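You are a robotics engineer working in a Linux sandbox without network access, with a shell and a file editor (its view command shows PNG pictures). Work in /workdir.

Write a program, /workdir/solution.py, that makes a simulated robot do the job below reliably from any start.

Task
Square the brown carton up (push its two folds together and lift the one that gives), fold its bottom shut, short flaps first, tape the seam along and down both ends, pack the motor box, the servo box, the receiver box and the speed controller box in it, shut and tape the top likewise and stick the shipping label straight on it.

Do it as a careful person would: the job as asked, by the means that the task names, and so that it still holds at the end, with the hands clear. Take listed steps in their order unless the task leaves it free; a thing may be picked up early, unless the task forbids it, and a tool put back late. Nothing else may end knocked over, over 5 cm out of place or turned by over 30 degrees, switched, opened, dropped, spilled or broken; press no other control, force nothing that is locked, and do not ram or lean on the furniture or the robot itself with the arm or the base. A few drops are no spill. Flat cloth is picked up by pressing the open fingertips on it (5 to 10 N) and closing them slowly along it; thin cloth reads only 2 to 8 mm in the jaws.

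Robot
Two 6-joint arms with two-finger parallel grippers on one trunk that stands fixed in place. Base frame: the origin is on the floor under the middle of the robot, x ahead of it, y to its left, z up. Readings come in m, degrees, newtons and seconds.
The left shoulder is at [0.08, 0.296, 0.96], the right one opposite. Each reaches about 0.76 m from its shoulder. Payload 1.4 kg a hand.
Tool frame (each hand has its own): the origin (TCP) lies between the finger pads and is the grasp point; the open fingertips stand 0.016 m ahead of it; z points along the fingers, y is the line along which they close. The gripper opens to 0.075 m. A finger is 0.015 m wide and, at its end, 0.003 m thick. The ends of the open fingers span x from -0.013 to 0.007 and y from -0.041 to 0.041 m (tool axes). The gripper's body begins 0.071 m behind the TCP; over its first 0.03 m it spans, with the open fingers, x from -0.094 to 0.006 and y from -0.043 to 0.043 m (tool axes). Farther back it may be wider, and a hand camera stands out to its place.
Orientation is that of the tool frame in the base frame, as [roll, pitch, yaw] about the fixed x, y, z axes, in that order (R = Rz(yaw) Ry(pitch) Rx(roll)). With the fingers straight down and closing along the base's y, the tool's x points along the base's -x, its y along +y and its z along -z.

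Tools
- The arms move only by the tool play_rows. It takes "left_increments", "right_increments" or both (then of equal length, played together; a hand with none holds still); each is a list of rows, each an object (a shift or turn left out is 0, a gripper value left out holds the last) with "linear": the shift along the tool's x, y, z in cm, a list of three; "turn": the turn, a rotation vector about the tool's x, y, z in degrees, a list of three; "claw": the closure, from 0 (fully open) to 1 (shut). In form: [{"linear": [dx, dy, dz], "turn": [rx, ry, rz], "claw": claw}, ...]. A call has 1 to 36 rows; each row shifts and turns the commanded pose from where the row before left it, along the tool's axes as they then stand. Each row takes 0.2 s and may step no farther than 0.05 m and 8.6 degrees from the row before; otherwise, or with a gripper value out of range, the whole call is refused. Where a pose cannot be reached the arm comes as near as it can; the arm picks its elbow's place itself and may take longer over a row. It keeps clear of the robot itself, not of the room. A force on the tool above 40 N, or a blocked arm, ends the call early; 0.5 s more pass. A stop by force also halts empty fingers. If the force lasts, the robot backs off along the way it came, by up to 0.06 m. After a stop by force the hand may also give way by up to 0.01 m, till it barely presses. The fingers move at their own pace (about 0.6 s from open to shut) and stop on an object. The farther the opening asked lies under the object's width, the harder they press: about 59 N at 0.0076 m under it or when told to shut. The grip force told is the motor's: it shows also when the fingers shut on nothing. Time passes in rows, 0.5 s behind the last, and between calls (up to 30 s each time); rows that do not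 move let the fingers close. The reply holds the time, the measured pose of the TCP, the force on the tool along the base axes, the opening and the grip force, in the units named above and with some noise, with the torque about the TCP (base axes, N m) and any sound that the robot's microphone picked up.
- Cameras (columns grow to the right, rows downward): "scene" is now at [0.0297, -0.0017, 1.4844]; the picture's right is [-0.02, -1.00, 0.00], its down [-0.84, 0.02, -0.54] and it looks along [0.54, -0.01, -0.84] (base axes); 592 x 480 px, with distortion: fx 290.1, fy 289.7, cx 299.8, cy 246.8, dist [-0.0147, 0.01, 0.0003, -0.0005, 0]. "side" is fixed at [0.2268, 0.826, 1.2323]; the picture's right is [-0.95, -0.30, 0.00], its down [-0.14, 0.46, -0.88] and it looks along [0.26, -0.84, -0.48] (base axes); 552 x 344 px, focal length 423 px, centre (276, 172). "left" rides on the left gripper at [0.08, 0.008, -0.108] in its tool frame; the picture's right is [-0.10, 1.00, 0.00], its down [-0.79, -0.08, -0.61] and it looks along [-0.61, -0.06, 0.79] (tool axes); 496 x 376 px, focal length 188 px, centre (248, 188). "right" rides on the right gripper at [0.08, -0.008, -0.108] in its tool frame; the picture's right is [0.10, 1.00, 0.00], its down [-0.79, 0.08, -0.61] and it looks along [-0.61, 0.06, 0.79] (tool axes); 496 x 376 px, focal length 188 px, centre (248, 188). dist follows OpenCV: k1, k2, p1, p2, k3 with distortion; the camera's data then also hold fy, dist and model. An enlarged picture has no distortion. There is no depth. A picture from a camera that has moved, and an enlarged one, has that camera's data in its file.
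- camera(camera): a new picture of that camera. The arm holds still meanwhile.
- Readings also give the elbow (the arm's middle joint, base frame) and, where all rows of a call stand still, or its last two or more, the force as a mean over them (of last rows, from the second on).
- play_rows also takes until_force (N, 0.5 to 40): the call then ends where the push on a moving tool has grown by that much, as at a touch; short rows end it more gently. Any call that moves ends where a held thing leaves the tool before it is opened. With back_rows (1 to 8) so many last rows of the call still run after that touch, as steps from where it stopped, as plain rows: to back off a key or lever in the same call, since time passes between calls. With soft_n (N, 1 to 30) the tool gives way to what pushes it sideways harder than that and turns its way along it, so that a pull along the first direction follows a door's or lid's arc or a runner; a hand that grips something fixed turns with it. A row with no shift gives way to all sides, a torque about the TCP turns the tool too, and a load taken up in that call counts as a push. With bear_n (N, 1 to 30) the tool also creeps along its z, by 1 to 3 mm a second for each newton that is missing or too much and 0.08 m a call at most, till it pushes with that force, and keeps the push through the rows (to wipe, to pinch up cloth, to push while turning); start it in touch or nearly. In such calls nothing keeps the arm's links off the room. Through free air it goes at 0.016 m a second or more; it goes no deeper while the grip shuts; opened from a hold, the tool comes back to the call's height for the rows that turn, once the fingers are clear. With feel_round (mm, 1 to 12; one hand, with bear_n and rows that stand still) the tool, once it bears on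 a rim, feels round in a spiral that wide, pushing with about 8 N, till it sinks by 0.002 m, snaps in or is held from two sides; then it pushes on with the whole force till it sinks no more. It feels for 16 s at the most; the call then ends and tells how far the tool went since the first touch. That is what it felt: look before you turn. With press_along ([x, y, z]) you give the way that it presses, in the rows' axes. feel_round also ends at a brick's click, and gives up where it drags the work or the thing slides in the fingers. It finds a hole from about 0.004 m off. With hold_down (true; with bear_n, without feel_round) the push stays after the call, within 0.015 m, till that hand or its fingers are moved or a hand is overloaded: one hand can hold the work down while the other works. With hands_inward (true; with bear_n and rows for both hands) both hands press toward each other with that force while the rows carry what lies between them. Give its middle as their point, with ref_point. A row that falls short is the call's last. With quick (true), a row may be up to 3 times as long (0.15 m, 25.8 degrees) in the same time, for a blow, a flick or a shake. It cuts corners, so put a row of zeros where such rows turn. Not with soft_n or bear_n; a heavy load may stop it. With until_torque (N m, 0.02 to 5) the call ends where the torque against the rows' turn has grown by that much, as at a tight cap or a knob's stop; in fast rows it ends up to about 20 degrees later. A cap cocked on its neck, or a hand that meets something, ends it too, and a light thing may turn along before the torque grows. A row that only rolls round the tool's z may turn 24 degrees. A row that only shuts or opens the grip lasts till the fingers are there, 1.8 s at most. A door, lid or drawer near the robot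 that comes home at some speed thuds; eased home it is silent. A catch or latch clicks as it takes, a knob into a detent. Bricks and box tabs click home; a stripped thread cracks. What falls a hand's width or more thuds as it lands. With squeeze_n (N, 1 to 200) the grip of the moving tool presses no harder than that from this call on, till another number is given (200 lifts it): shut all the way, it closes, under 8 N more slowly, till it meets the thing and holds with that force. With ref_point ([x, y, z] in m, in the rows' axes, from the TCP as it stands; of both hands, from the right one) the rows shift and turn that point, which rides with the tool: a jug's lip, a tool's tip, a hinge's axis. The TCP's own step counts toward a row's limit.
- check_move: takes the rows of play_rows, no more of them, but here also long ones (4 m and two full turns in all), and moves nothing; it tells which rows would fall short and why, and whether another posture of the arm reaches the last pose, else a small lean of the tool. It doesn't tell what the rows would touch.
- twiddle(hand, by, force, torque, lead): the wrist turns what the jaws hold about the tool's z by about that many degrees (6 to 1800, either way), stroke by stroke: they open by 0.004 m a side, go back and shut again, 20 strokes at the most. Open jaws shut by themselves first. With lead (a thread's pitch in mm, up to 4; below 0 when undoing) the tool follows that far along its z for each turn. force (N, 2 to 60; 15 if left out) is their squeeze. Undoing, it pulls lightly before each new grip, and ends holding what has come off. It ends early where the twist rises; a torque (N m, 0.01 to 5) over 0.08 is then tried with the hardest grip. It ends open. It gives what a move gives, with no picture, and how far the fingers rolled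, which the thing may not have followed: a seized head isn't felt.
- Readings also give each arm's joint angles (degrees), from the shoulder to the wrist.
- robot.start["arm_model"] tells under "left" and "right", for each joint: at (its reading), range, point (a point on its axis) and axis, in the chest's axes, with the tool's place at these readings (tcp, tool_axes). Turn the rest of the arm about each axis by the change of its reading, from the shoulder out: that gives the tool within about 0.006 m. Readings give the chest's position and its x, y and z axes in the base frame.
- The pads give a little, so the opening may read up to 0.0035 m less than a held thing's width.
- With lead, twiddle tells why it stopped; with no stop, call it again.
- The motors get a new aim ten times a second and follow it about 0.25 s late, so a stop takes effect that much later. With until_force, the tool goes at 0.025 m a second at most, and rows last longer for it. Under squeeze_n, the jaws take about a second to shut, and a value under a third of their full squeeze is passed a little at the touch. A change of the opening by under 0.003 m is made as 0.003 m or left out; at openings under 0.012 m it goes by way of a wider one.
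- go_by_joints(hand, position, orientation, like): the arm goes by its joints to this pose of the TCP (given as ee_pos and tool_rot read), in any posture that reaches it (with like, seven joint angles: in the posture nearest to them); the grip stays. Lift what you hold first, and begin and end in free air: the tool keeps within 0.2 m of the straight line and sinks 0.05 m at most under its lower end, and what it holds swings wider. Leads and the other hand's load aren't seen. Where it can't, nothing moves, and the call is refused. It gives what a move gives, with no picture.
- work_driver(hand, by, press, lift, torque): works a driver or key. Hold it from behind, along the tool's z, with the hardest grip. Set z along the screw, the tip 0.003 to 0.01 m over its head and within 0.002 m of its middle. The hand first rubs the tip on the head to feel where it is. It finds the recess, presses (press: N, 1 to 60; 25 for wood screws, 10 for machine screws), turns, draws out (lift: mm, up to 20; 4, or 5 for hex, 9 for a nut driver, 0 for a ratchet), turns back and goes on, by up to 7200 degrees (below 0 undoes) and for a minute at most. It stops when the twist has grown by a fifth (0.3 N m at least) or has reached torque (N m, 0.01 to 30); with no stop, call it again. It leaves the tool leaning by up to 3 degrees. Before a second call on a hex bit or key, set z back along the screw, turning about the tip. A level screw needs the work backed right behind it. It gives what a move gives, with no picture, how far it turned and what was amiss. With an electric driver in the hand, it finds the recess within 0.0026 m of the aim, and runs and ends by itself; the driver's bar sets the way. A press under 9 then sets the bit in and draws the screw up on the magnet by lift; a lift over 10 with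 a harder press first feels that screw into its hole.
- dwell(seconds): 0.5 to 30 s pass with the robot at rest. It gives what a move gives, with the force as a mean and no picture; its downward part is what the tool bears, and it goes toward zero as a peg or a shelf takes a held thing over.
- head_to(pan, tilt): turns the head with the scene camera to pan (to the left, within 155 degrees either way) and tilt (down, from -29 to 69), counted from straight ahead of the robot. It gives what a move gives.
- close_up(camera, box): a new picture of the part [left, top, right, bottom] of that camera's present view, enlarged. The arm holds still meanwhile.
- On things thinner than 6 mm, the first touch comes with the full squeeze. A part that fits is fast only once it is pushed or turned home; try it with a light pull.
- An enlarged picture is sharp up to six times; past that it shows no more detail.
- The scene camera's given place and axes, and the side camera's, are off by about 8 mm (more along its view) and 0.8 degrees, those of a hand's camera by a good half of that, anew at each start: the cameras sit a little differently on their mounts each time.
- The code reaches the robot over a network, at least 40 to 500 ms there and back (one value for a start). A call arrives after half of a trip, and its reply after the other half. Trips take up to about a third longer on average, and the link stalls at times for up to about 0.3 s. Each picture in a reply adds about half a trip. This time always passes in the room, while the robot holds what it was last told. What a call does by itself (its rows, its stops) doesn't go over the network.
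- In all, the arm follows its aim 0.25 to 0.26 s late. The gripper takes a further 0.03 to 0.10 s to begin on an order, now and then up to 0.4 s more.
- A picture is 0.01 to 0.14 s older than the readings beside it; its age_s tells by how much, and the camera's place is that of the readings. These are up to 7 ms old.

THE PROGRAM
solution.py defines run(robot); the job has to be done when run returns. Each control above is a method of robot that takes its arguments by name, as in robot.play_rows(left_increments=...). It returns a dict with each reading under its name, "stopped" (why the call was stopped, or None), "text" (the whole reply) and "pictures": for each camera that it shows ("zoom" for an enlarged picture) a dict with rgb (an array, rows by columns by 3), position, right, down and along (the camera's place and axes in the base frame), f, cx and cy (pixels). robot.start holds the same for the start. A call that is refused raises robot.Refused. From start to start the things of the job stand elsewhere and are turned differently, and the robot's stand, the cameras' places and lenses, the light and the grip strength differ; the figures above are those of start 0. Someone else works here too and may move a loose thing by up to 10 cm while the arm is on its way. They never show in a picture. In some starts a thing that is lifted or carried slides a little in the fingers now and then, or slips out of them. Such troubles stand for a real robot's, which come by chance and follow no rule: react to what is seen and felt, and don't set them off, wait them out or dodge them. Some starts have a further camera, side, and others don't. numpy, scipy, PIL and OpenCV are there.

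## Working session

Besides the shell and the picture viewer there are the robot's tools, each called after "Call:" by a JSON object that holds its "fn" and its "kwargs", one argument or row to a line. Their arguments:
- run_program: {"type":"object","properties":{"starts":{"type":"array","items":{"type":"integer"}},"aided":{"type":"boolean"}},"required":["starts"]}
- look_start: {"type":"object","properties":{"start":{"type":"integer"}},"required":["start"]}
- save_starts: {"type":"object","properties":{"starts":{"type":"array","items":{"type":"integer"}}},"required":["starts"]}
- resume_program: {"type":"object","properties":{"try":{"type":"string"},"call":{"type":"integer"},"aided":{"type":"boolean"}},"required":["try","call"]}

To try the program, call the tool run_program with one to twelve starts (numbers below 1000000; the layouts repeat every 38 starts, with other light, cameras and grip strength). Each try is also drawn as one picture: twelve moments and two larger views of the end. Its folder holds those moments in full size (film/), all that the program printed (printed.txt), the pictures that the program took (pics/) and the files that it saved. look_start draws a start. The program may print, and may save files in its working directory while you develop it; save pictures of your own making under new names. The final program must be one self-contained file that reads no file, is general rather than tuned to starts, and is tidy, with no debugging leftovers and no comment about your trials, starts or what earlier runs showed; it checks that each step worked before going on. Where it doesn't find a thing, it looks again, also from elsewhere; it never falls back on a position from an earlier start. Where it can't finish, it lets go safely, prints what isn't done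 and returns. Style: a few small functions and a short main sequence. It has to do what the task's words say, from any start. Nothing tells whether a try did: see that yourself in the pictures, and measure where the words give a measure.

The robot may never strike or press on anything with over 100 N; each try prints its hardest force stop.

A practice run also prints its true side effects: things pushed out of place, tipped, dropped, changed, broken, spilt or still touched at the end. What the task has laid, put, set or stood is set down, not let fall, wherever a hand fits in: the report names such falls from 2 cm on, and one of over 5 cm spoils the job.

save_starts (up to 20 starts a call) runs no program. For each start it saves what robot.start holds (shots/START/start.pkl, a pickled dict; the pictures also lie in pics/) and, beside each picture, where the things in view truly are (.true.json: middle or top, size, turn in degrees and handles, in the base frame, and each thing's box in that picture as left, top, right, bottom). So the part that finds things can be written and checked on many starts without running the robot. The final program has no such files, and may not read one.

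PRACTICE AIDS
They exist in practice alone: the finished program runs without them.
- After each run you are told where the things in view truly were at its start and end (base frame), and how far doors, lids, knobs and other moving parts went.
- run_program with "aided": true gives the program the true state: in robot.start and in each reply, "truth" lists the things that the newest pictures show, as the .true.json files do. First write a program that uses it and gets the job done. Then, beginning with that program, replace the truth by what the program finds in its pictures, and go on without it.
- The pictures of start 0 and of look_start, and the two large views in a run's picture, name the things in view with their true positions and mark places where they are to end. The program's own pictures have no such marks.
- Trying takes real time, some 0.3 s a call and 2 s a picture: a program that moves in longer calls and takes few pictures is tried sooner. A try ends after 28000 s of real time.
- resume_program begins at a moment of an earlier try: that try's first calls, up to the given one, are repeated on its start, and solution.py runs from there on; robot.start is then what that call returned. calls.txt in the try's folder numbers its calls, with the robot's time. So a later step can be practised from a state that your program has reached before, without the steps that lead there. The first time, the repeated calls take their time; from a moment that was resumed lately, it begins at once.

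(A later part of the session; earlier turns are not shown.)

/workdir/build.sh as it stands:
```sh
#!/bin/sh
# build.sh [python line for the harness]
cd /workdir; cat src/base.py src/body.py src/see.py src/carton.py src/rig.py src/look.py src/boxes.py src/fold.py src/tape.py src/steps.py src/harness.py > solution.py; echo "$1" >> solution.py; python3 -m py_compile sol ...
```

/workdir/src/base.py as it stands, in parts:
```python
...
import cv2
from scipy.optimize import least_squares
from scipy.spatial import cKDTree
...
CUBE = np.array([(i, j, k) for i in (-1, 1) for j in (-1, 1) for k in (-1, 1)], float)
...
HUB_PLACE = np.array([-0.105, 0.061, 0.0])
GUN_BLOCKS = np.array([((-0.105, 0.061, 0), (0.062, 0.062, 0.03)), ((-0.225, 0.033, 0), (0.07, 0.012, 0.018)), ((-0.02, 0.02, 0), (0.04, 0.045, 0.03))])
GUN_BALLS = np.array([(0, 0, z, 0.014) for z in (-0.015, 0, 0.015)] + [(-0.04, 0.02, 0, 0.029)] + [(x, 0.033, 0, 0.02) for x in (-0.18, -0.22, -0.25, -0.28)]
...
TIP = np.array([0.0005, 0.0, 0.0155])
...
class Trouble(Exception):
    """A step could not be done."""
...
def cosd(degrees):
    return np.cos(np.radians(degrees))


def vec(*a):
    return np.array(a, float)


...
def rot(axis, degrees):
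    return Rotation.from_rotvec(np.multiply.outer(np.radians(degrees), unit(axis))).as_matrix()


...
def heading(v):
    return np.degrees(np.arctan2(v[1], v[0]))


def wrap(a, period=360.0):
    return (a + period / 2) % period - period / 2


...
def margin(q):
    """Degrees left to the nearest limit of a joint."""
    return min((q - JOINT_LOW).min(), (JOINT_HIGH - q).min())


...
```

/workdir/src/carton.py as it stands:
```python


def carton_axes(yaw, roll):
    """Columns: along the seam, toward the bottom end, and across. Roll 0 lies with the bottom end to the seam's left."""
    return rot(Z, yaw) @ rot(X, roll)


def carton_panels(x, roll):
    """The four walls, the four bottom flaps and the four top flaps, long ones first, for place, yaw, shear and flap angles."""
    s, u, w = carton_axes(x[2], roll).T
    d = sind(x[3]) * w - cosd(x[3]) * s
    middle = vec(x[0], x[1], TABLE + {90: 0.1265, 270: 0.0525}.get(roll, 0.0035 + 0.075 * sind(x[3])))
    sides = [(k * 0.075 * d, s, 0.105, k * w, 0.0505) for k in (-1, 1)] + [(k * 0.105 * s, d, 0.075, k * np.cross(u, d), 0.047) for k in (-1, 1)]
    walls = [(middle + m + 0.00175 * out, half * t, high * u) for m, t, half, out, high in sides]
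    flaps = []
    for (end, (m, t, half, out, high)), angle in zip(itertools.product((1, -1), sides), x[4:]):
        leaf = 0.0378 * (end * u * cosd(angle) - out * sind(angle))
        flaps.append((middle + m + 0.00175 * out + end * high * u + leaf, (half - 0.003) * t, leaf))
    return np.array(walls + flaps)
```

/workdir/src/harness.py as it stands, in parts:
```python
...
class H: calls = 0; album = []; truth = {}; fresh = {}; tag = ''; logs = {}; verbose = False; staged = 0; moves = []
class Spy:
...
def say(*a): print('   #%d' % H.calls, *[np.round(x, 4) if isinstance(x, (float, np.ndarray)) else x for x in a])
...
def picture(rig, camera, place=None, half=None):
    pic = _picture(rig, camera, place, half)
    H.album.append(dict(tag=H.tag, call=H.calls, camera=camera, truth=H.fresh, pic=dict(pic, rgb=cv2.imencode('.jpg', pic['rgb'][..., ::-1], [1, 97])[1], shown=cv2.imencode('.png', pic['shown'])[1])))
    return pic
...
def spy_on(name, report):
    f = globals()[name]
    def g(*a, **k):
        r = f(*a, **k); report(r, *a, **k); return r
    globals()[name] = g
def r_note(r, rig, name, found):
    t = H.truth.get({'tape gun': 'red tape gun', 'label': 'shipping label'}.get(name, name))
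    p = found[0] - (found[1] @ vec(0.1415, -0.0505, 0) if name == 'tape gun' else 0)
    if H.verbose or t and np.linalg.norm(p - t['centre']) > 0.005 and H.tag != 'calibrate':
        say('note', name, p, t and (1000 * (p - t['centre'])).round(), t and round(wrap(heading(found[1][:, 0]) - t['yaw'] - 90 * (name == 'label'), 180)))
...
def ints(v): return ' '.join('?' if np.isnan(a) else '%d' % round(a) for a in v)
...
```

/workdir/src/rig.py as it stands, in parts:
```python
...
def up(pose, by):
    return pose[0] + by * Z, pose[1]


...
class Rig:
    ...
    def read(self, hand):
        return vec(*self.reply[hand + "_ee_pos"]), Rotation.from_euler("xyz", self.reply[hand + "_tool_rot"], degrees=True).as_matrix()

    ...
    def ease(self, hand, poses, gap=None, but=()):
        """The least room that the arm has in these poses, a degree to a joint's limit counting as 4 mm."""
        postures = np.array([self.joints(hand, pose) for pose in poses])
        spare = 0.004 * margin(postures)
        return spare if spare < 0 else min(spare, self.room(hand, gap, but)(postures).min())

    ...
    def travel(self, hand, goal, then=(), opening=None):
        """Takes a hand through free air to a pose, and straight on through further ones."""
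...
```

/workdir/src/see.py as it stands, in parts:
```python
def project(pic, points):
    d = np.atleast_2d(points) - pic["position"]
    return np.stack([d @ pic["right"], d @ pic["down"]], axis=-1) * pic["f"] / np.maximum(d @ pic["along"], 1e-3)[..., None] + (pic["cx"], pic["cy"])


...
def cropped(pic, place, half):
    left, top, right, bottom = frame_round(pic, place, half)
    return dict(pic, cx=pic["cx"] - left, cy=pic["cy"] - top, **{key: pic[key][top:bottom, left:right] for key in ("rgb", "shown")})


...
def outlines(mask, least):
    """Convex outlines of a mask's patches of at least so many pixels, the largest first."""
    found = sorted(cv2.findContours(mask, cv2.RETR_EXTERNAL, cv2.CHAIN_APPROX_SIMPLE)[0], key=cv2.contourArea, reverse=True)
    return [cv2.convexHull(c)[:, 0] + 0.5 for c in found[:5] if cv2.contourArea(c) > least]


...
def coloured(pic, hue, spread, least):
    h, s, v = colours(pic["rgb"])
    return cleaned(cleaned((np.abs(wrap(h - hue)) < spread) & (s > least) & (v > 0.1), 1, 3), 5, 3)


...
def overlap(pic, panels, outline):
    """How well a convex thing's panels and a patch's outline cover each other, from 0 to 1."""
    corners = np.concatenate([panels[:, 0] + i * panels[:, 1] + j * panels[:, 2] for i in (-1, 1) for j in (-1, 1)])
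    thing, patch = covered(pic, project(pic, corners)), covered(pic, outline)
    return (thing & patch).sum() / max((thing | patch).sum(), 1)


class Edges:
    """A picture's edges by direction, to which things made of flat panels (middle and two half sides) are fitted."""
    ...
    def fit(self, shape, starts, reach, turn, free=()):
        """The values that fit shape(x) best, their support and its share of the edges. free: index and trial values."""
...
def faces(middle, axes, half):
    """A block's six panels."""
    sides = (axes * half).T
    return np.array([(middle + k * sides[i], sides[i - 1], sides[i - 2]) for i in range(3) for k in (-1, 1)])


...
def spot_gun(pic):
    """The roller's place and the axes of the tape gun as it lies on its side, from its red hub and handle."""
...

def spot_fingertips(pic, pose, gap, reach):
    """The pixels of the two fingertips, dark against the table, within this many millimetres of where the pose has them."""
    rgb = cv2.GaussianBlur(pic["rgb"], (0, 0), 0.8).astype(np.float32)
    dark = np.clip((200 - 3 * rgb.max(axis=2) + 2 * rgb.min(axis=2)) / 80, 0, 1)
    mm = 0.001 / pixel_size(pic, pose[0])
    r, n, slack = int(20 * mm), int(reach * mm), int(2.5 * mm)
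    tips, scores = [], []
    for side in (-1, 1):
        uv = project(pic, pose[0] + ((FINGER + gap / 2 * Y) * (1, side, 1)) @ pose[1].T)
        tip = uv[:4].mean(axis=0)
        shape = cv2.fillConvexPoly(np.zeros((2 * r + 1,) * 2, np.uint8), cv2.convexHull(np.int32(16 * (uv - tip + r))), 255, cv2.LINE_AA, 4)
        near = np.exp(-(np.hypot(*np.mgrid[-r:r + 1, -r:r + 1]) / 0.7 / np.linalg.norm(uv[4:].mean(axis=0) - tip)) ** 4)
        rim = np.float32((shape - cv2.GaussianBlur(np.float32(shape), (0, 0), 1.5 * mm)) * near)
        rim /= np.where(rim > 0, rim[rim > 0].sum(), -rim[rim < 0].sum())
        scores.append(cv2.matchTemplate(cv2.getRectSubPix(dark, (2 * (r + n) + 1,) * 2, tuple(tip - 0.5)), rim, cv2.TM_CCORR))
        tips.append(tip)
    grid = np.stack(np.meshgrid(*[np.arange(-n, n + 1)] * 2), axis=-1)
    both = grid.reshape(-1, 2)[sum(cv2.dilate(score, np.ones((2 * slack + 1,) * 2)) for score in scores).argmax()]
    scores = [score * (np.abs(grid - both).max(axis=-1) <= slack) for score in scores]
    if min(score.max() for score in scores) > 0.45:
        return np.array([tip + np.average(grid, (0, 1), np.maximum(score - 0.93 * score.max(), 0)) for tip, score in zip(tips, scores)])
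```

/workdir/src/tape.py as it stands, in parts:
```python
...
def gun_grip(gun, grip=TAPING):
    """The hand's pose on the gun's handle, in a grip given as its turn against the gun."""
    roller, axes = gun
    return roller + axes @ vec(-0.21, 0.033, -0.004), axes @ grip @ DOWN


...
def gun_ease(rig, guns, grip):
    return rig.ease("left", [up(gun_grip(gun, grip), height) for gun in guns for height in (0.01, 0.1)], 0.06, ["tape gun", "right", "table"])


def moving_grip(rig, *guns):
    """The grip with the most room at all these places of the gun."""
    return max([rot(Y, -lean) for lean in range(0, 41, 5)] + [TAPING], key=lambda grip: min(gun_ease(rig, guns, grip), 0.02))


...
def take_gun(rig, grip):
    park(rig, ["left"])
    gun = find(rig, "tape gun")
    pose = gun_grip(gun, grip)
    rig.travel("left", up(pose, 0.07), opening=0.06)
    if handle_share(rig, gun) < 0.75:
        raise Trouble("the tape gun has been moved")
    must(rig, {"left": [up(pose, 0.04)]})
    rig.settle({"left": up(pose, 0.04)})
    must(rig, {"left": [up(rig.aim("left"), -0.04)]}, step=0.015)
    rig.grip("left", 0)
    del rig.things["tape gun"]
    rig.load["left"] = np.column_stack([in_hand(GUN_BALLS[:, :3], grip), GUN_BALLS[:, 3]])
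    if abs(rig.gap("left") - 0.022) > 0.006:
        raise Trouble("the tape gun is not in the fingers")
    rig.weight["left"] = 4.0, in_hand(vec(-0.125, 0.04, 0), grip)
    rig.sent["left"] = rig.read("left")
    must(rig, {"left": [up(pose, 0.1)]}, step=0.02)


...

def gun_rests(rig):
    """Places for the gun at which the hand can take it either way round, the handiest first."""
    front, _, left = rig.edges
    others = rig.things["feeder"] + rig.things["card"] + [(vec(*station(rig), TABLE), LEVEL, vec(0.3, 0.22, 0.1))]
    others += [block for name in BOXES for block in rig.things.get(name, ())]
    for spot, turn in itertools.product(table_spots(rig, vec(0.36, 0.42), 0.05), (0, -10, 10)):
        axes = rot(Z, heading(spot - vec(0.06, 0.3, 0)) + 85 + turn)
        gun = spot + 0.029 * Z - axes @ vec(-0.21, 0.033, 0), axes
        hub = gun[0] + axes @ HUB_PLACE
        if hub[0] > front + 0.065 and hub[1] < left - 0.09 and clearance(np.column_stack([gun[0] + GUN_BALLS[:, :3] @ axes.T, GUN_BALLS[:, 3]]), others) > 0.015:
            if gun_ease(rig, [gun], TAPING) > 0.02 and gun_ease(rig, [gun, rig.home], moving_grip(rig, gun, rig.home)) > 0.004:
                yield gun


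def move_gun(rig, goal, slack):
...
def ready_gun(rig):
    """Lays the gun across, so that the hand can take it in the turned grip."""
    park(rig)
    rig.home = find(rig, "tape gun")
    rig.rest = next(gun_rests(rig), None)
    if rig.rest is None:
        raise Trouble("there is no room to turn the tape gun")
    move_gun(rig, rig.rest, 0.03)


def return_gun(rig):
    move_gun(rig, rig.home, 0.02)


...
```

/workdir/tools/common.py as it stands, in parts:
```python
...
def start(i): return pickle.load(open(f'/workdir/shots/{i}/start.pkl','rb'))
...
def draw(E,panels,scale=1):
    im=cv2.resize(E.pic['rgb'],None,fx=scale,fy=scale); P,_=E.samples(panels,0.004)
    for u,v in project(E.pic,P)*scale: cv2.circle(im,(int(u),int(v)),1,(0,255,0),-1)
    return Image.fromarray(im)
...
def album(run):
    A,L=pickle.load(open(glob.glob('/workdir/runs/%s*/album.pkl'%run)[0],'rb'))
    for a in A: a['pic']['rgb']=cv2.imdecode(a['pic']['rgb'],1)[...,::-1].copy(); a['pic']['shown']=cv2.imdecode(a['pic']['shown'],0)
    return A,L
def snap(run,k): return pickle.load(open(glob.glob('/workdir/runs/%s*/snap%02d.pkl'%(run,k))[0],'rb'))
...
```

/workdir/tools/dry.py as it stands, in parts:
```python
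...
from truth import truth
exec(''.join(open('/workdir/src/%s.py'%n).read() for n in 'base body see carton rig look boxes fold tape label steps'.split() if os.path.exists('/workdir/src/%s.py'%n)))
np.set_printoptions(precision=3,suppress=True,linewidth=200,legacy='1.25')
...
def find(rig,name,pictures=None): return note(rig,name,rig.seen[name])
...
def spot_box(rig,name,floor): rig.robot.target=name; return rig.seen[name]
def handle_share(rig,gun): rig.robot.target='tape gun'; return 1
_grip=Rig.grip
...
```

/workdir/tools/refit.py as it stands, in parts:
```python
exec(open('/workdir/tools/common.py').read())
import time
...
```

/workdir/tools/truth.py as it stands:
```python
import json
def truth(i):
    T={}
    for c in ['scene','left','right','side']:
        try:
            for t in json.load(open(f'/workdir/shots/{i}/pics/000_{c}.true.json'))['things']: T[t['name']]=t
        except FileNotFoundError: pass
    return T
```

```bash
cd /workdir && cat tools/common.py | head -60; cat runs/081_start0/printed.txt | head -5; ls runs/081_start0/pics
```

```text
import sys,pickle,json,glob
sys.path.insert(0,'/workdir/tools')
exec(open('/workdir/src/base.py').read()); exec(open('/workdir/src/see.py').read())
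from PIL import Image,ImageDraw
from montage import montage
from truth import truth
np.set_printoptions(precision=4,suppress=True,linewidth=200)
def load(png):
    p=json.load(open(png[:-4]+'.json')); p={k:(np.array(v) if isinstance(v,list) else v) for k,v in p.items()}
    p['rgb']=np.array(Image.open(png).convert('RGB')); return p
def start(i): return pickle.load(open(f'/workdir/shots/{i}/start.pkl','rb'))
def ortho(pic,z=0.72,x0=0.1,x1=0.95,y0=-0.65,y1=0.8,res=0.003):
    xs=np.arange(x1,x0,-res); ys=np.arange(y1,y0,-res)
    G=np.stack(np.meshgrid(xs,ys,[z],indexing='ij'),-1).reshape(-1,3)
    uv=project(pic,G).reshape(len(xs),len(ys),2).astype(np.float32)-0.5
    return cv2.remap(pic['rgb'],uv[...,0],uv[...,1],cv2.INTER_CUBIC)
exec(open('/workdir/src/body.py').read())
def Rrpy(a): return Rotation.from_euler('xyz',a,degrees=True).as_matrix()
def draw_balls(im,pic,Bs,col=(0,255,0)):
    uv=project(pic,Bs[:,:3]); z=(Bs[:,:3]-pic['position'])@pic['along']
    for (u,v),r,zz in zip(uv,Bs[:,3],z):
        if zz>0.03: cv2.circle(im,(int(u),int(v)),int(r*pic['f']/zz),col,1,cv2.LINE_AA)

exec(open('/workdir/src/rig.py').read())
exec(open('/workdir/src/carton.py').read())
def draw(E,panels,scale=1):
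    im=cv2.resize(E.pic['rgb'],None,fx=scale,fy=scale); P,_=E.samples(panels,0.004)
    for u,v in project(E.pic,P)*scale: cv2.circle(im,(int(u),int(v)),1,(0,255,0),-1)
    return Image.fromarray(im)
exec(open('/workdir/src/look.py').read())
def album(run):
    A,L=pickle.load(open(glob.glob('/workdir/runs/%s*/album.pkl'%run)[0],'rb'))
    for a in A: a['pic']['rgb']=cv2.imdecode(a['pic']['rgb'],1)[...,::-1].copy(); a['pic']['shown']=cv2.imdecode(a['pic']['shown'],0)
    return A,L
def snap(run,k): return pickle.load(open(glob.glob('/workdir/runs/%s*/snap%02d.pkl'%(run,k))[0],'rb'))
np.set_printoptions(legacy='1.25')
once more, since the tape gun has been moved
   #228 note tape gun [0.5733 0.5938 0.749 ] [ -9. -13.   0.] -3
   #229 note tape gun [0.573  0.5935 0.749 ] [ -9. -13.   0.] -3
once more, since the tape gun has been moved
   #233 note tape gun [0.5731 0.5936 0.749 ] [ -9. -13.   0.] -3
259_zoom.json
259_zoom.png
260_zoom.json
260_zoom.png
261_zoom.json
261_zoom.png
262_zoom.json
262_zoom.png
265_left.json
265_left.png
267_zoom.json
267_zoom.png
268_zoom.json
268_zoom.png
270_left.json
270_left.png
272_zoom.json
272_zoom.png
273_zoom.json
273_zoom.png
275_left.json
275_left.png
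277_zoom.json
277_zoom.png
278_zoom.json
278_zoom.png
281_left.json
281_left.png
283_zoom.json
283_zoom.png
```

```bash
cd /workdir && cat > /tmp/a.py <<'E'
exec(open('/workdir/tools/common.py').read())
A,L=album('081_start0'); S=snap('078_start0',6)
print([(a['call'],a['camera']) for a in A][:8])
a=[a for a in A if a['camera']=='left'][0]; z=A[A.index(a)-1] if False else [b for b in A if b['call']<a['call']][-1]
gun=spot_gun(z['pic']); print(gun[0],heading(gun[1][:,0]), z['truth'].get('red tape gun'), a['truth'].get('red tape gun'))
ims=[]
for p in (z['pic'],a['pic']):
    im=p['rgb'].copy(); m,h=GUN_BLOCKS[1]
    im[p['shown']==0]//=2
    cv2.polylines(im,[cv2.convexHull(np.int32(project(p,gun[0]+(m+CUBE*h*(0.9,0.7,0.7))@gun[1].T)))],True,(0,255,0))
    ims.append(cv2.resize(im,(800,600)))
Image.fromarray(np.hstack(ims)).save('/workdir/v/b.png')
E
python3 /tmp/a.py
```

```text
[(222, 'scene'), (223, 'scene'), (224, 'scene'), (226, 'left'), (228, 'scene'), (229, 'scene'), (231, 'left'), (233, 'scene')]
[0.7202 0.5611 0.749 ] 7.100825178941218 None {'name': 'red tape gun', 'centre': [0.582, 0.607, 0.749], 'size': [0.307, 0.125, 0.058], 'yaw': 10.0, 'tilt': 0, 'foot_top_z': [0.72, 0.778], 'handles': [[0.493, 0.575, 0.749]]}
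```

View /workdir/v/b.png

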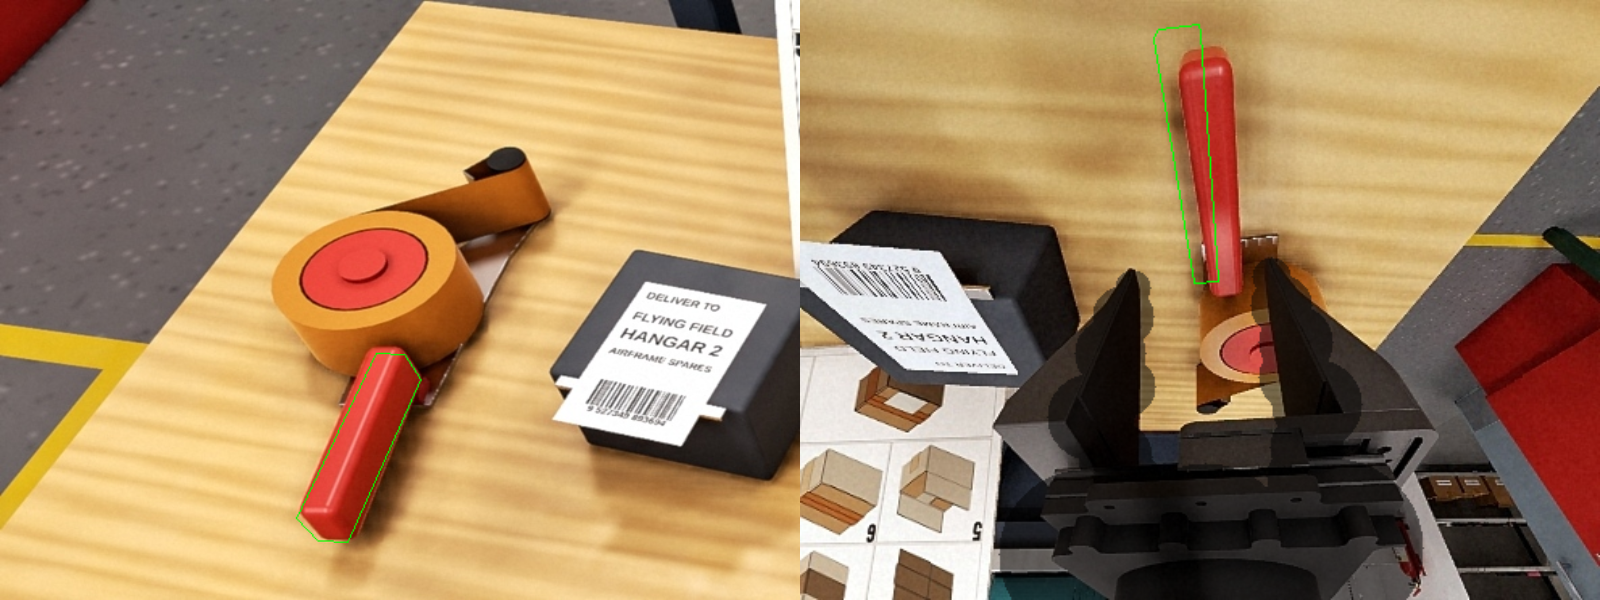

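```bash
cd /workdir && cat > /tmp/a.py <<'E'
exec(open('/workdir/tools/common.py').read())
A,L=album('081_start0')
a=[a for a in A if a['camera']=='left'][0]; z=[b for b in A if b['call']<a['call']][-1]
gun=spot_gun(z['pic'])
t=a['truth']['red tape gun']; G=rot(Z,t['yaw']); tr=(vec(*t['centre'])+G@vec(0.1415,-0.0505,0),G)
ims=[]
for p in (z['pic'],a['pic']):
    m=vec(-0.235,0.034,0); mid=gun[0]+gun[1]@m
    p=cropped(p,mid,0.12); p['rgb']=np.ascontiguousarray(p['rgb']); E=Edges(p,mid)
    best=[]
    for h in itertools.product((0.055,0.06,0.065),(0.0105,0.012),(0.013,0.015,0.017)):
        sh=lambda x: faces(vec(x[0],x[1],mid[2]),rot(Z,x[2]),vec(*h))
        x,sc,share=E.fit(sh,[vec(*mid[:2],heading(gun[1][:,0]))],0.025,8)
        red=coloured(p,0,16,0.35)
        best.append((share,h,(x-np.r_[(tr[0]+G@m)[:2],t['yaw']])*(1000,1000,1),max(overlap(p,sh(x),o) for o in outlines(red,50)),sh(x)))
    best.sort(key=lambda b:-b[3])
    for b in best[:6]: print(b[:4])
    ims.append(np.array(draw(E,best[0][4],3).resize((700,600))))
Image.fromarray(np.hstack(ims)).save('/workdir/v/b.png')
E
python3 /tmp/a.py
```

```text
(0.08904896092210733, (0.06, 0.012, 0.017), array([ 2.8798, -9.117 , -1.6819]), 0.8487820310028472)
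(0.13407512106756161, (0.065, 0.0105, 0.017), array([  2.5798, -10.417 ,  -1.092 ]), 0.8343782654127482)
(0.16111374717345273, (0.06, 0.0105, 0.017), array([  2.5798, -10.517 ,  -1.1102]), 0.8340006492803809)
(0.14923689126360734, (0.065, 0.0105, 0.015), array([ 5.4798, -8.617 , -0.4923]), 0.8316552993396125)
(0.06642317707890061, (0.065, 0.012, 0.017), array([  3.1798, -11.217 ,   0.7143]), 0.8279983792544571)
(0.16473952017675056, (0.06, 0.0105, 0.015), array([ 1.0798, -9.417 , -0.6256]), 0.8062527520915896)
(0.2409469710778879, (0.06, 0.0105, 0.017), array([ 8.0798,  3.783 , -0.5074]), 0.9017316017316017)
(0.20485463520412558, (0.065, 0.0105, 0.017), array([ 9.6798,  3.783 , -0.835 ]), 0.8958116274223796)
(0.27658819955275193, (0.065, 0.0105, 0.013), array([12.7798,  4.783 , -0.4784]), 0.883976709079146)
(0.25067020190528516, (0.06, 0.0105, 0.015), array([ 8.5798,  3.983 , -0.4287]), 0.8812934027777778)
(0.23124757260515694, (0.065, 0.0105, 0.015), array([ 8.2798,  3.783 , -0.5387]), 0.8775847808105872)
(0.2583970649650337, (0.06, 0.0105, 0.013), array([ 8.7798,  3.783 , -0.9393]), 0.8649412788168769)
```

View /workdir/v/b.png

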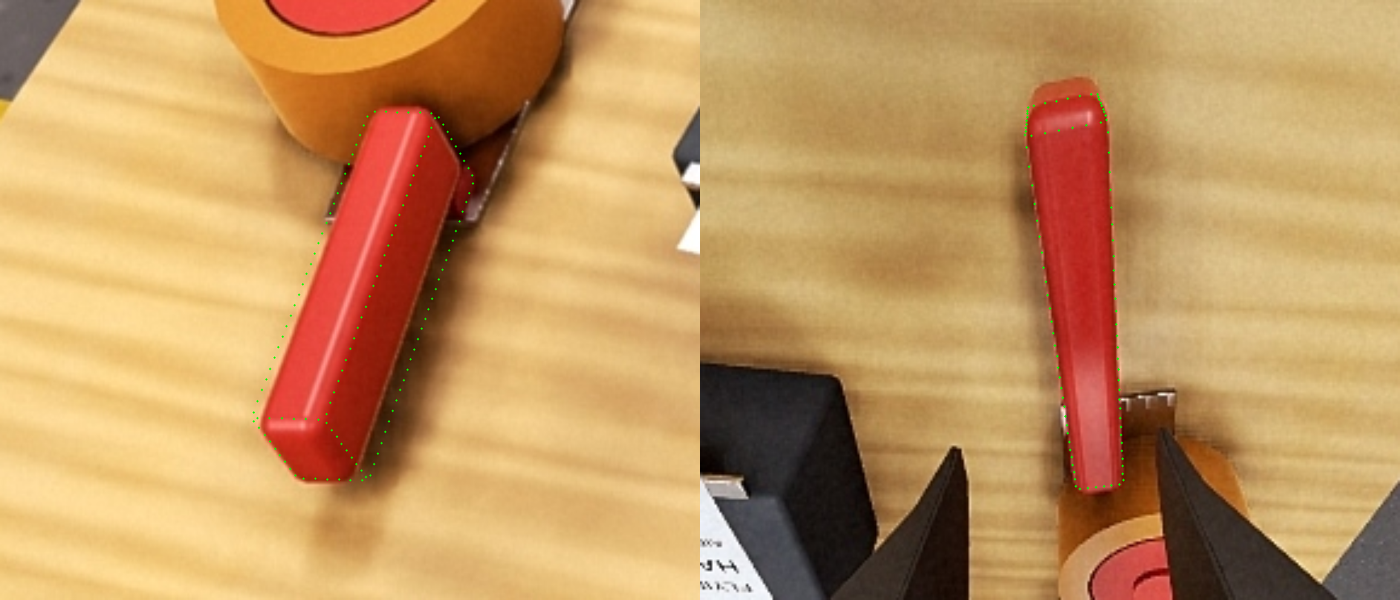

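```bash
cd /workdir && cat > tools/sub.py <<'E'
def sub(f,a,b):
    f='/workdir/src/%s.py'%f; s=open(f).read(); assert s.count(a)==1,(f,a,s.count(a)); open(f,'w').write(s.replace(a,b))
def redef(f,name,new):
    import re
    f='/workdir/src/%s.py'%f; s=open(f).read()
    m=re.search(r'^def %s\(.*?(?=^\n\n(?:def|class|#|[A-Z]) ?|\Z)'%name,s,re.S|re.M); assert m,name
    s=s[:m.start()]+(new.strip('\n')+'\n' if new else '')+s[m.end()+(0 if new else 2):]; open(f,'w').write(s)
def add(f,new):
    open('/workdir/src/%s.py'%f,'a').write('\n\n'+new.strip('\n')+'\n')
E
python3 - <<'E'
exec(open('/workdir/tools/sub.py').read())
sub('base',"((-0.225, 0.033, 0), (0.07, 0.012, 0.018))","((-0.231, 0.033, 0), (0.062, 0.0105, 0.016))")
sub('see','''def spot_fingertips(''','''def spot_handle(pic, gun):
    """The tape gun's pose from a close picture of its handle, if that lies about where it is expected."""
    offset, half = GUN_BLOCKS[1]
    middle = gun[0] + gun[1] @ offset
    pic = cropped(pic, middle, 0.13)

    def bar(x):
        return faces(vec(x[0], x[1], middle[2]), rot(Z, x[2]), half)
    x = Edges(pic, middle).fit(bar, [vec(*middle[:2], heading(gun[1][:, 0]))], 0.025, 8)[0]
    if any(overlap(pic, bar(x), outline) > 0.7 for outline in outlines(coloured(pic, 0, 16, 0.35), 50)):
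        return vec(x[0], x[1], middle[2]) - rot(Z, x[2]) @ offset, rot(Z, x[2])


def spot_fingertips(''')
redef('tape','handle_share','')
sub('tape','''    pose = gun_grip(gun, grip)
    rig.travel("left", up(pose, 0.07), opening=0.06)
    if handle_share(rig, gun) < 0.75:
        raise Trouble("the tape gun has been moved")
''','''    rig.travel("left", up(gun_grip(gun, grip), 0.07), opening=0.06)
    gun = spot_handle(rig.picture("left"), gun)
    if gun is None:
        raise Trouble("the tape gun has been moved")
    rig.home, pose = rig.home or gun, gun_grip(gun, grip)
''')
sub('tape','def gun_rests(rig):','def gun_rests(rig, home):')
sub('tape','gun_ease(rig, [gun, rig.home], moving_grip(rig, gun, rig.home))','gun_ease(rig, [gun, home], moving_grip(rig, gun, home))')
sub('tape','''    rig.home = find(rig, "tape gun")
    rig.rest = next(gun_rests(rig), None)''','''    rig.rest = next(gun_rests(rig, find(rig, "tape gun")), None)''')
sub('tape','move_gun(rig, rig.home, 0.02)','move_gun(rig, rig.home, 0.03)')
s=open('/workdir/tools/dry.py').read().replace("def handle_share(rig,gun): rig.robot.target='tape gun'; return 1","def spot_handle(rig,gun): rig.robot.target='tape gun'; return gun"); open('/workdir/tools/dry.py','w').write(s)
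E
cat >> src/harness.py <<'E'
def r_handle(r, pic, gun):
    t = H.truth.get('red tape gun'); G = t and rot(Z, t['yaw'])
    say('handle', r and ints(1000 * (r[0] - gun[0] + (r[1] - gun[1]) @ GUN_BLOCKS[1][0])), r and t and ('err', ints(1000 * (r[0] + r[1] @ GUN_BLOCKS[1][0] - t['centre'] - G @ (GUN_BLOCKS[1][0] + (0.1415, -0.0505, 0))) @ G), round(wrap(heading(r[1][:, 0]) - t['yaw']), 1)))
spy_on('spot_handle', r_handle)
E
./build.sh "RESUME=(78,0,6)"
```

```text
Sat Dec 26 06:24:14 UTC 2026
```

Call:
{"fn": "resume_program", "kwargs": {
  "try": "runs/078_start0",
  "call": 221,
  "aided": true
}}

```text
start 0: the program ran to its end; ended at 535 s after 22 calls; force stops 0; side effects: none; picture: runs/082_start0/film.png
truly, at the start (base frame, m): brown carton middle [0.41, 0.22, 0.722], turned -4.0 degrees; motor box middle [0.406, 0.032, 0.739], turned -177.0 degrees; brown carton inside top [0.407, 0.175, 0.798], turned -4.0 degrees; servo box middle [0.434, -0.137, 0.735], turned -73.0 degrees; receiver box middle [0.612, -0.155, 0.732], turned -17.0 degrees; speed controller box middle [0.387, -0.302, 0.734], turned 140.0 degrees; shipping label middle [0.557, 0.403, 0.795], turned -95.0 degrees; brown carton left wall middle [0.38, 0.222, 0.728], turned to 2.0 degrees (shut 90.0, open 0.0); brown carton left top flap middle [0.387, 0.307, 0.728], turned to 0.0 degrees (shut 90.0, open 0.0); brown carton left bottom flap middle [0.374, 0.137, 0.728], turned to 0.0 degrees (shut 90.0, open 0.0); hexacopter third motor middle [0.462, -0.669, 1.048], turned to -0.0 degrees (shut 0.0, open 360.0); brown carton front top flap middle [0.417, 0.308, 0.722], turned to 0.0 degrees (shut 90.0, open 0.0); brown carton front bottom flap middle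 [0.404, 0.131, 0.722], turned to 0.0 degrees (shut 90.0, open 0.0); brown carton back wall middle [0.56, 0.208, 0.731], turned to 178.0 degrees (shut 90.0, open 0.0); brown carton back top flap middle [0.567, 0.297, 0.731], turned to 0.0 degrees (shut 90.0, open 0.0); brown carton back bottom flap middle [0.553, 0.12, 0.731], turned to 0.0 degrees (shut 90.0, open 0.0)
truly, at the end (base frame, m): brown carton middle [0.329, 0.021, 0.846], turned -80.0 degrees; motor box middle [0.338, -0.364, 0.739], turned 166.0 degrees; brown carton inside top [0.405, 0.034, 0.891], turned -80.0 degrees; servo box middle [0.424, -0.392, 0.735], turned 15.0 degrees; receiver box middle [0.612, -0.162, 0.732], turned -9.0 degrees; speed controller box middle [0.387, -0.302, 0.734], turned 140.0 degrees; shipping label middle [0.557, 0.403, 0.795], turned -95.0 degrees; hexacopter third motor middle [0.462, -0.669, 1.048], turned to -0.0 degrees (shut 0.0, open 360.0)
truly, parts that move: brown carton left wall turns from 90 (shut) to 0 (open) degrees: 2 at the start, 2 to 87.4 on the way, 87.4 at the end; brown carton left top flap turns from 90 (shut) to 0 (open) degrees: 0 at the start, 0 to 0.2 on the way, 0.2 at the end; brown carton left bottom flap turns from 90 (shut) to 0 (open) degrees: 0 at the start, 0 to 0 on the way, 0 at the end; hexacopter third motor turns from 0 (shut) to 360 (open) degrees: -0 at the start, -0 to -0 on the way, -0 at the end; brown carton front top flap turns from 90 (shut) to 0 (open) degrees: 0 at the start, 0 to 0 on the way, 0 at the end; brown carton front bottom flap turns from 90 (shut) to 0 (open) degrees: 0 at the start, 0 to 0 on the way, 0 at the end; brown carton back wall turns from 90 (shut) to 0 (open) degrees: 178 at the start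, 178 to 178 on the way, 178 at the end; brown carton back top flap turns from 90 (shut) to 0 (open) degrees: 0 at the start, 0 to 0 on the way, 0 at the end
   #226 handle 16 9 0 ('err', '6 -1 0', -1.0)
once more, since the left hand cannot reach [0.52 0.58 0.78]
   #228 note tape gun [0.5727 0.5933 0.749 ] [ -9. -14.   0.] -3
   #229 note tape gun [0.5731 0.5936 0.749 ] [ -9. -13.   0.] -3
   #231 handle None None
once more, since the tape gun has been moved
   #233 note tape gun [0.5729 0.5935 0.749 ] [ -9. -13.   0.] -3
   #234 note tape gun [0.5735 0.5938 0.749 ] [ -9. -13.   0.] -3
   #236 handle None None
once more, since the tape gun has been moved
   #238 note tape gun [0.5726 0.5933 0.749 ] [ -9. -14.   0.] -3
   #239 note tape gun [0.5732 0.5938 0.749 ] [ -9. -13.   0.] -3
   #241 handle None None
once more, since the tape gun has been moved
   #243 note tape gun [0.5727 0.5934 0.749 ] [ -9. -14.   0.] -3
FAILED in ready_gun call 243 File "solution.py", line 1407, in ready_gun | File "solution.py", line 1398, in move_gun | File "solution.py", line 892, in persist | raise Trouble(what) | <run_path>.Trouble: the tape gun does not come to its place
```

```bash
cd /workdir && cat > /tmp/a.py <<'E'
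exec(open('/workdir/tools/common.py').read())
A,L=album('082_start0')
ims=[]
for a in [a for a in A if a['camera']=='left'][:3]:
    z=[b for b in A if b['call']<a['call']][-1]
    gun=spot_gun(z['pic']); offset, half = GUN_BLOCKS[1]; middle = gun[0] + gun[1] @ offset
    p=cropped(a['pic'],middle,0.13); p['rgb']=np.ascontiguousarray(p['rgb']); E=Edges(p,middle)
    sh=lambda x: faces(vec(x[0],x[1],middle[2]),rot(Z,x[2]),half)
    x,sc,share=E.fit(sh,[vec(*middle[:2],heading(gun[1][:,0]))],0.025,8)
    red=coloured(p,0,16,0.35); print(x,middle,share,[overlap(p,sh(x),o) for o in outlines(red,50)])
    im=np.array(draw(E,sh(x),3)); 
    cv2.drawContours(im,[c*3 for c in cv2.findContours(red,0,1)[0]],-1,(0,0,255))
    ims.append(cv2.resize(im,(520,480)))
Image.fromarray(np.hstack(ims)).save('/workdir/v/b.png')
E
python3 /tmp/a.py
```

```text
[ 0.5011  0.5827 10.9574] [0.4865 0.5653 0.749 ] 0.24216669944008914 [0.7149933320632501, 0.0]
[0.5032 0.5745 9.1319] [0.4865 0.5652 0.749 ] 0.26087840112792876 [0.6859903381642513, 0.0]
[0.5028 0.574  8.79  ] [0.487  0.5654 0.749 ] 0.2941126713706014 [0.6941062801932367, 0.0]
```

View /workdir/v/b.png

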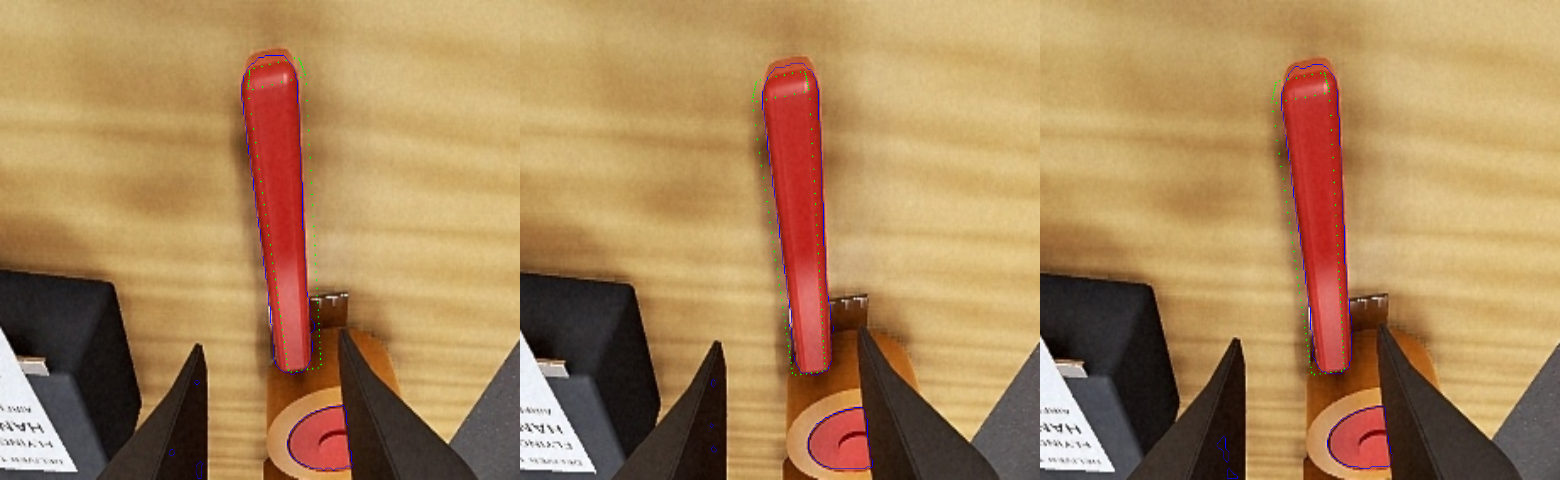

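```bash
cd /workdir && python3 - <<'E'
exec(open('/workdir/tools/sub.py').read())
sub('base',"import least_squares","import least_squares, minimize")
redef('see','spot_handle','''
def spot_handle(pic, gun):
    """The tape gun's pose from the outline of its red handle in a close picture, if that lies about where it is expected."""
    offset, half = GUN_BLOCKS[1]
    middle = gun[0] + gun[1] @ offset

    def moved(x):
        return middle + vec(x[0], x[1], 0) / 400, gun[1] @ rot(Z, x[2])

    def misfit(x, patch):
        place, axes = moved(x)
        bar = cv2.convexHull(np.float32(project(pic, place + (CUBE * half) @ axes.T)))
        common = cv2.intersectConvexConvex(bar, patch)[0]
        return -common / (cv2.contourArea(bar) + cv2.contourArea(patch) - common)
    for outline in outlines(coloured(pic, 0, 9, 0.4), 300):
        fits = [minimize(misfit, start, (np.float32(outline),), "Nelder-Mead", options={"initial_simplex": start + 2 * np.eye(4, 3)})
                for start in 5.0 * CUBE[::2] * (1, 1, 0)]
        best = min(fits, key=lambda fit: fit.fun)
        if best.fun < -0.75 and np.abs(best.x).max() < 14:
            place, axes = moved(best.x)
            return place - axes @ offset, axes
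''')
sub('rig','''        spare = 0.004 * margin(postures)
''','''        spare = min(0.004 * margin(postures), 0.516 * (cosd(4) - cosd((postures[:, 2].min() - 13.8) / 2)))
''')
sub('rig','''"""The least room that the arm has in these poses, a degree to a joint's limit counting as 4 mm."""''','''"""The least room or reach that the arm has left in these poses, a degree to a joint's limit counting as 4 mm."""''')
sub('tape',"min(gun_ease(rig, guns, grip), 0.02))","min(gun_ease(rig, guns, grip), 0.03))")
sub('tape',"range(0, 41, 5)","range(0, 51, 5)")
E
cat > /tmp/a.py <<'E'
exec(open('/workdir/tools/common.py').read())
import time
for r in ('081_start0','082_start0'):
  A,L=album(r)
  for a in [a for a in A if a['camera']=='left']:
    z=[b for b in A if b['call']<a['call']][-1]
    gun=spot_gun(z['pic']); t0=time.time(); g=spot_handle(a['pic'],gun); t=a['truth']['red tape gun']; G=rot(Z,t['yaw'])
    print(g and (1000*(g[0]+g[1]@GUN_BLOCKS[1][0]-t['centre']-G@(GUN_BLOCKS[1][0]+(0.1415,-0.0505,0)))@G,heading(g[1][:,0])),time.time()-t0)
E
python3 /tmp/a.py; LAST=7 python3 tools/dry.py 2>&1 | cut -c1-200 | awk 'NF>6'
```

```text
(array([6.7765, 3.4118, 0.    ]), 9.114938320578204) 0.06075787544250488
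(array([6.3185, 3.1504, 0.    ]), 9.003969824731552) 0.06360793113708496
(array([6.309 , 3.1058, 0.    ]), 9.115879514572498) 0.057149410247802734
(array([6.2558, 3.0241, 0.    ]), 8.978613921680365) 0.05939364433288574
(array([6.0674, 3.4525, 0.    ]), 9.10320830818347) 0.05867815017700195
(array([6.433 , 3.1186, 0.    ]), 9.018720022297728) 0.06126904487609863
(array([5.9229, 3.031 , 0.    ]), 8.896242452047968) 0.06698346138000488
(array([6.3758, 3.2959, 0.    ]), 9.147548904457954) 0.056504249572753906
```

```bash
cd /workdir && ./build.sh "RESUME=(78,0,6)"
```

```text
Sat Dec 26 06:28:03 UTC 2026
```

Call:
{"fn": "resume_program", "kwargs": {
  "try": "runs/078_start0",
  "call": 221,
  "aided": true
}}

```text
start 0: the program ran to its end; ended at 651 s after 51 calls; force stops 0; side effects: none; picture: runs/083_start0/film.png
truly, at the start (base frame, m): brown carton middle [0.41, 0.22, 0.722], turned -4.0 degrees; motor box middle [0.406, 0.032, 0.739], turned -177.0 degrees; brown carton inside top [0.407, 0.175, 0.798], turned -4.0 degrees; servo box middle [0.434, -0.137, 0.735], turned -73.0 degrees; receiver box middle [0.612, -0.155, 0.732], turned -17.0 degrees; speed controller box middle [0.387, -0.302, 0.734], turned 140.0 degrees; shipping label middle [0.557, 0.403, 0.795], turned -95.0 degrees; brown carton left wall middle [0.38, 0.222, 0.728], turned to 2.0 degrees (shut 90.0, open 0.0); brown carton left top flap middle [0.387, 0.307, 0.728], turned to 0.0 degrees (shut 90.0, open 0.0); brown carton left bottom flap middle [0.374, 0.137, 0.728], turned to 0.0 degrees (shut 90.0, open 0.0); hexacopter third motor middle [0.462, -0.669, 1.048], turned to -0.0 degrees (shut 0.0, open 360.0); brown carton front top flap middle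 [0.417, 0.308, 0.722], turned to 0.0 degrees (shut 90.0, open 0.0); brown carton front bottom flap middle [0.404, 0.131, 0.722], turned to 0.0 degrees (shut 90.0, open 0.0); brown carton back wall middle [0.56, 0.208, 0.731], turned to 178.0 degrees (shut 90.0, open 0.0); brown carton back top flap middle [0.567, 0.297, 0.731], turned to 0.0 degrees (shut 90.0, open 0.0); brown carton back bottom flap middle [0.553, 0.12, 0.731], turned to 0.0 degrees (shut 90.0, open 0.0)
truly, at the end (base frame, m): brown carton middle [0.357, 0.079, 0.846], turned -131.0 degrees; motor box middle [0.338, -0.364, 0.739], turned 166.0 degrees; brown carton inside top [0.415, 0.029, 0.891], turned -131.0 degrees; servo box middle [0.424, -0.392, 0.735], turned 15.0 degrees; receiver box middle [0.612, -0.162, 0.732], turned -9.0 degrees; speed controller box middle [0.387, -0.302, 0.734], turned 140.0 degrees; shipping label middle [0.557, 0.403, 0.795], turned -95.0 degrees; red tape gun middle [0.339, 0.474, 0.749], turned 95.0 degrees; hexacopter third motor middle [0.462, -0.669, 1.048], turned to -0.0 degrees (shut 0.0, open 360.0)
truly, parts that move: brown carton left wall turns from 90 (shut) to 0 (open) degrees: 2 at the start, 2 to 92.4 on the way, 88.4 at the end; brown carton left top flap turns from 90 (shut) to 0 (open) degrees: 0 at the start, 0 to 0.2 on the way, 0.2 at the end; brown carton left bottom flap turns from 90 (shut) to 0 (open) degrees: 0 at the start, 0 to 87.3 on the way, 87 at the end; hexacopter third motor turns from 0 (shut) to 360 (open) degrees: -0 at the start, -0 to -0 on the way, -0 at the end; brown carton front top flap turns from 90 (shut) to 0 (open) degrees: 0 at the start, 0 to 0.5 on the way, 0.4 at the end; brown carton front bottom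 flap turns from 90 (shut) to 0 (open) degrees: 0 at the start, -1.4 to 0 on the way, -1.3 at the end; brown carton back wall turns from 90 (shut) to 0 (open) degrees: 178 at the start, 87.6 to 178 on the way, 91.6 at the end; brown carton back top flap turns from 90 (shut) to 0 (open) degrees: 0 at the start, 0 to 1.3 on the way, 1.3 at the end
   #226 handle 18 13 0 ('err', '8 3 0', -0.7)
   #235 note tape gun [0.338  0.4795 0.749 ] [-244. -127.    0.] 86
   #238 note tape gun [0.3384 0.4662 0.749 ] [-1. -8.  0.] 0
== 7 ready_gun done: call 238, clock 522, cpu 0
   #239 carton r90 403 32 100 84 |  s0.11 err -2 5 1 0 ?
   #247 carton r90 413 20 44 84 |  s0.04 err 3 6 1 -1 ?
   #248 carton r90 413 20 45 84 |  s0.04 err 3 6 1 0 ?
   #251 stays? r90 416 23 44 84 |  s0.04 err 6 9 1 -1 -8 flaps -1 0 87 87 ? ? 0 0
   #256 carton r90 409 26 50 84 |  s0.08 err -2 3 1 1 ?
   #264 carton r90 409 26 50 84 |  s0.08 err -1 2 1 1 ?
   #272 carton r90 410 26 50 84 |  s0.08 err -1 2 1 1 ?
FAILED in fold_long_flaps call 272 File "solution.py", line 1321, in fold_long_flaps | File "solution.py", line 1206, in move_carton | File "solution.py", line 901, in persist | raise Trouble(what) | <run_path>.Trouble: the carton does not come to its place
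```

```bash
cd /workdir && cat tools/refit.py; cat > tools/mv.py <<'E'
import sys
exec(open('/workdir/tools/common.py').read())
A,L=album(sys.argv[1]); a,b=int(sys.argv[2]),int(sys.argv[3])
I=lambda v:' '.join('%d'%round(x) for x in v)
for c,tag,d in L['moves']:
    if a<=c<=b: print(c,*['%s aim %s got %s F %s g%d |'%(h[0],I(1000*(w[0]+w[1]@TIP)),I(1000*(p[0]+p[1]@TIP-w[0]-w[1]@TIP)),I(F),g*1000) for h,(w,p,F,g) in d.items()])
E
python3 tools/mv.py 083_start0 239 272; python3 tools/refit.py 083_start0:248 083_start0:256
```

```text
exec(open('/workdir/tools/common.py').read())
import time
def ints(v): return ' '.join('?' if np.isnan(a) else '%d' % round(a) for a in v)
class R: pass
ims=[]
for arg in sys.argv[1:]:
    run,*calls=arg.split(':'); A,_=album(run)
    for a in A:
        if 'fit' in a and (not calls or str(a['call']) in calls):
            rig=R(); rig.carton,rig.roll=a['expect'],a['roll']; rig.picture=lambda *k: a['pic']; t0=time.time()
            x,roll,share=fit_carton(rig,*a['args']); t=a['true']
            print(run,a['call'],a['tag'],roll,ints(x*np.r_[1000,1000,np.ones(10)]),'s%.2f'%share,*(['err',ints(np.r_[1000*(carton_panels(x,roll)[0,0]-t[0]['centre']),wrap(x[2]-t[0]['yaw'],180)])] if t else []),'%.1fs'%(time.time()-t0))
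            ims.append(draw(Edges(a['pic'],vec(*x[:2],0.77)),carton_panels(x,roll)))
if ims: montage(ims[:9],'v/b.png',3,0.7)
240 r aim 429 -109 892 got 0 1 0 F -7 0 0 g0 |
241 l aim 378 172 892 got 0 1 0 F 4 2 0 g0 |
243 l aim 386 124 891 got -2 14 -14 F -2 10 -1 g0 | r aim 410 -54 891 got 11 -18 -15 F 6 -11 0 g0 |
244 l aim 512 117 882 got 0 1 1 F -6 0 -1 g0 | r aim 298 -57 882 got 1 1 0 F 3 1 -1 g0 |
245 l aim 82 546 1004 got 0 1 0 F 1 5 2 g0 |
246 r aim 82 -546 1004 got 2 0 -1 F 0 5 -3 g0 |
249 r aim 311 -80 892 got 0 0 -1 F 3 0 0 g0 |
250 l aim 514 120 892 got 1 1 2 F 0 0 1 g0 |
252 l aim 455 81 886 got 33 19 -14 F 13 10 -1 g0 | r aim 375 -40 899 got -34 -21 -27 F -6 -11 1 g0 |
253 l aim 512 117 882 got 0 0 1 F -6 0 0 g0 | r aim 298 -57 882 got 1 1 0 F 3 2 -1 g0 |
254 l aim 82 546 1004 got 0 0 0 F 0 2 1 g0 |
255 r aim 82 -546 1004 got 1 0 0 F 1 3 -4 g0 |
257 r aim 317 -82 892 got 0 -1 0 F 5 0 0 g0 |
258 l aim 502 135 892 got 0 0 1 F 4 1 1 g0 |
260 l aim 447 93 887 got 31 19 -15 F 13 10 0 g0 | r aim 375 -39 899 got -32 -20 -25 F -12 -11 -2 g0 |
261 l aim 512 117 882 got 1 0 0 F -8 0 0 g0 | r aim 298 -57 882 got 2 0 0 F 4 1 -1 g0 |
262 l aim 82 546 1004 got 0 -1 1 F 1 2 0 g0 |
263 r aim 82 -546 1004 got 2 0 1 F 0 -3 1 g0 |
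265 r aim 317 -83 892 got 2 -1 1 F -2 -1 2 g0 |
266 l aim 501 136 892 got 0 1 0 F -8 0 0 g0 |
268 l aim 447 93 887 got 31 18 -15 F 8 10 -3 g0 | r aim 375 -39 899 got -32 -21 -25 F -13 -12 -1 g0 |
269 l aim 512 117 882 got 1 0 1 F -6 0 0 g0 | r aim 298 -57 882 got 2 0 0 F 3 2 0 g0 |
270 l aim 82 546 1004 got -1 -1 1 F 0 4 2 g0 |
271 r aim 82 -546 1004 got 4 -1 2 F 0 3 -3 g0 |
083_start0 248 fold_long_flaps 90 411 15 44 84 0 0 87 81 0 0 0 0 s0.03 err 1 1 1 -1 5.2s
083_start0 256 fold_long_flaps 90 412 25 49 84 0 0 87 81 0 0 0 0 s0.07 err 1 2 1 0 0.7s
```

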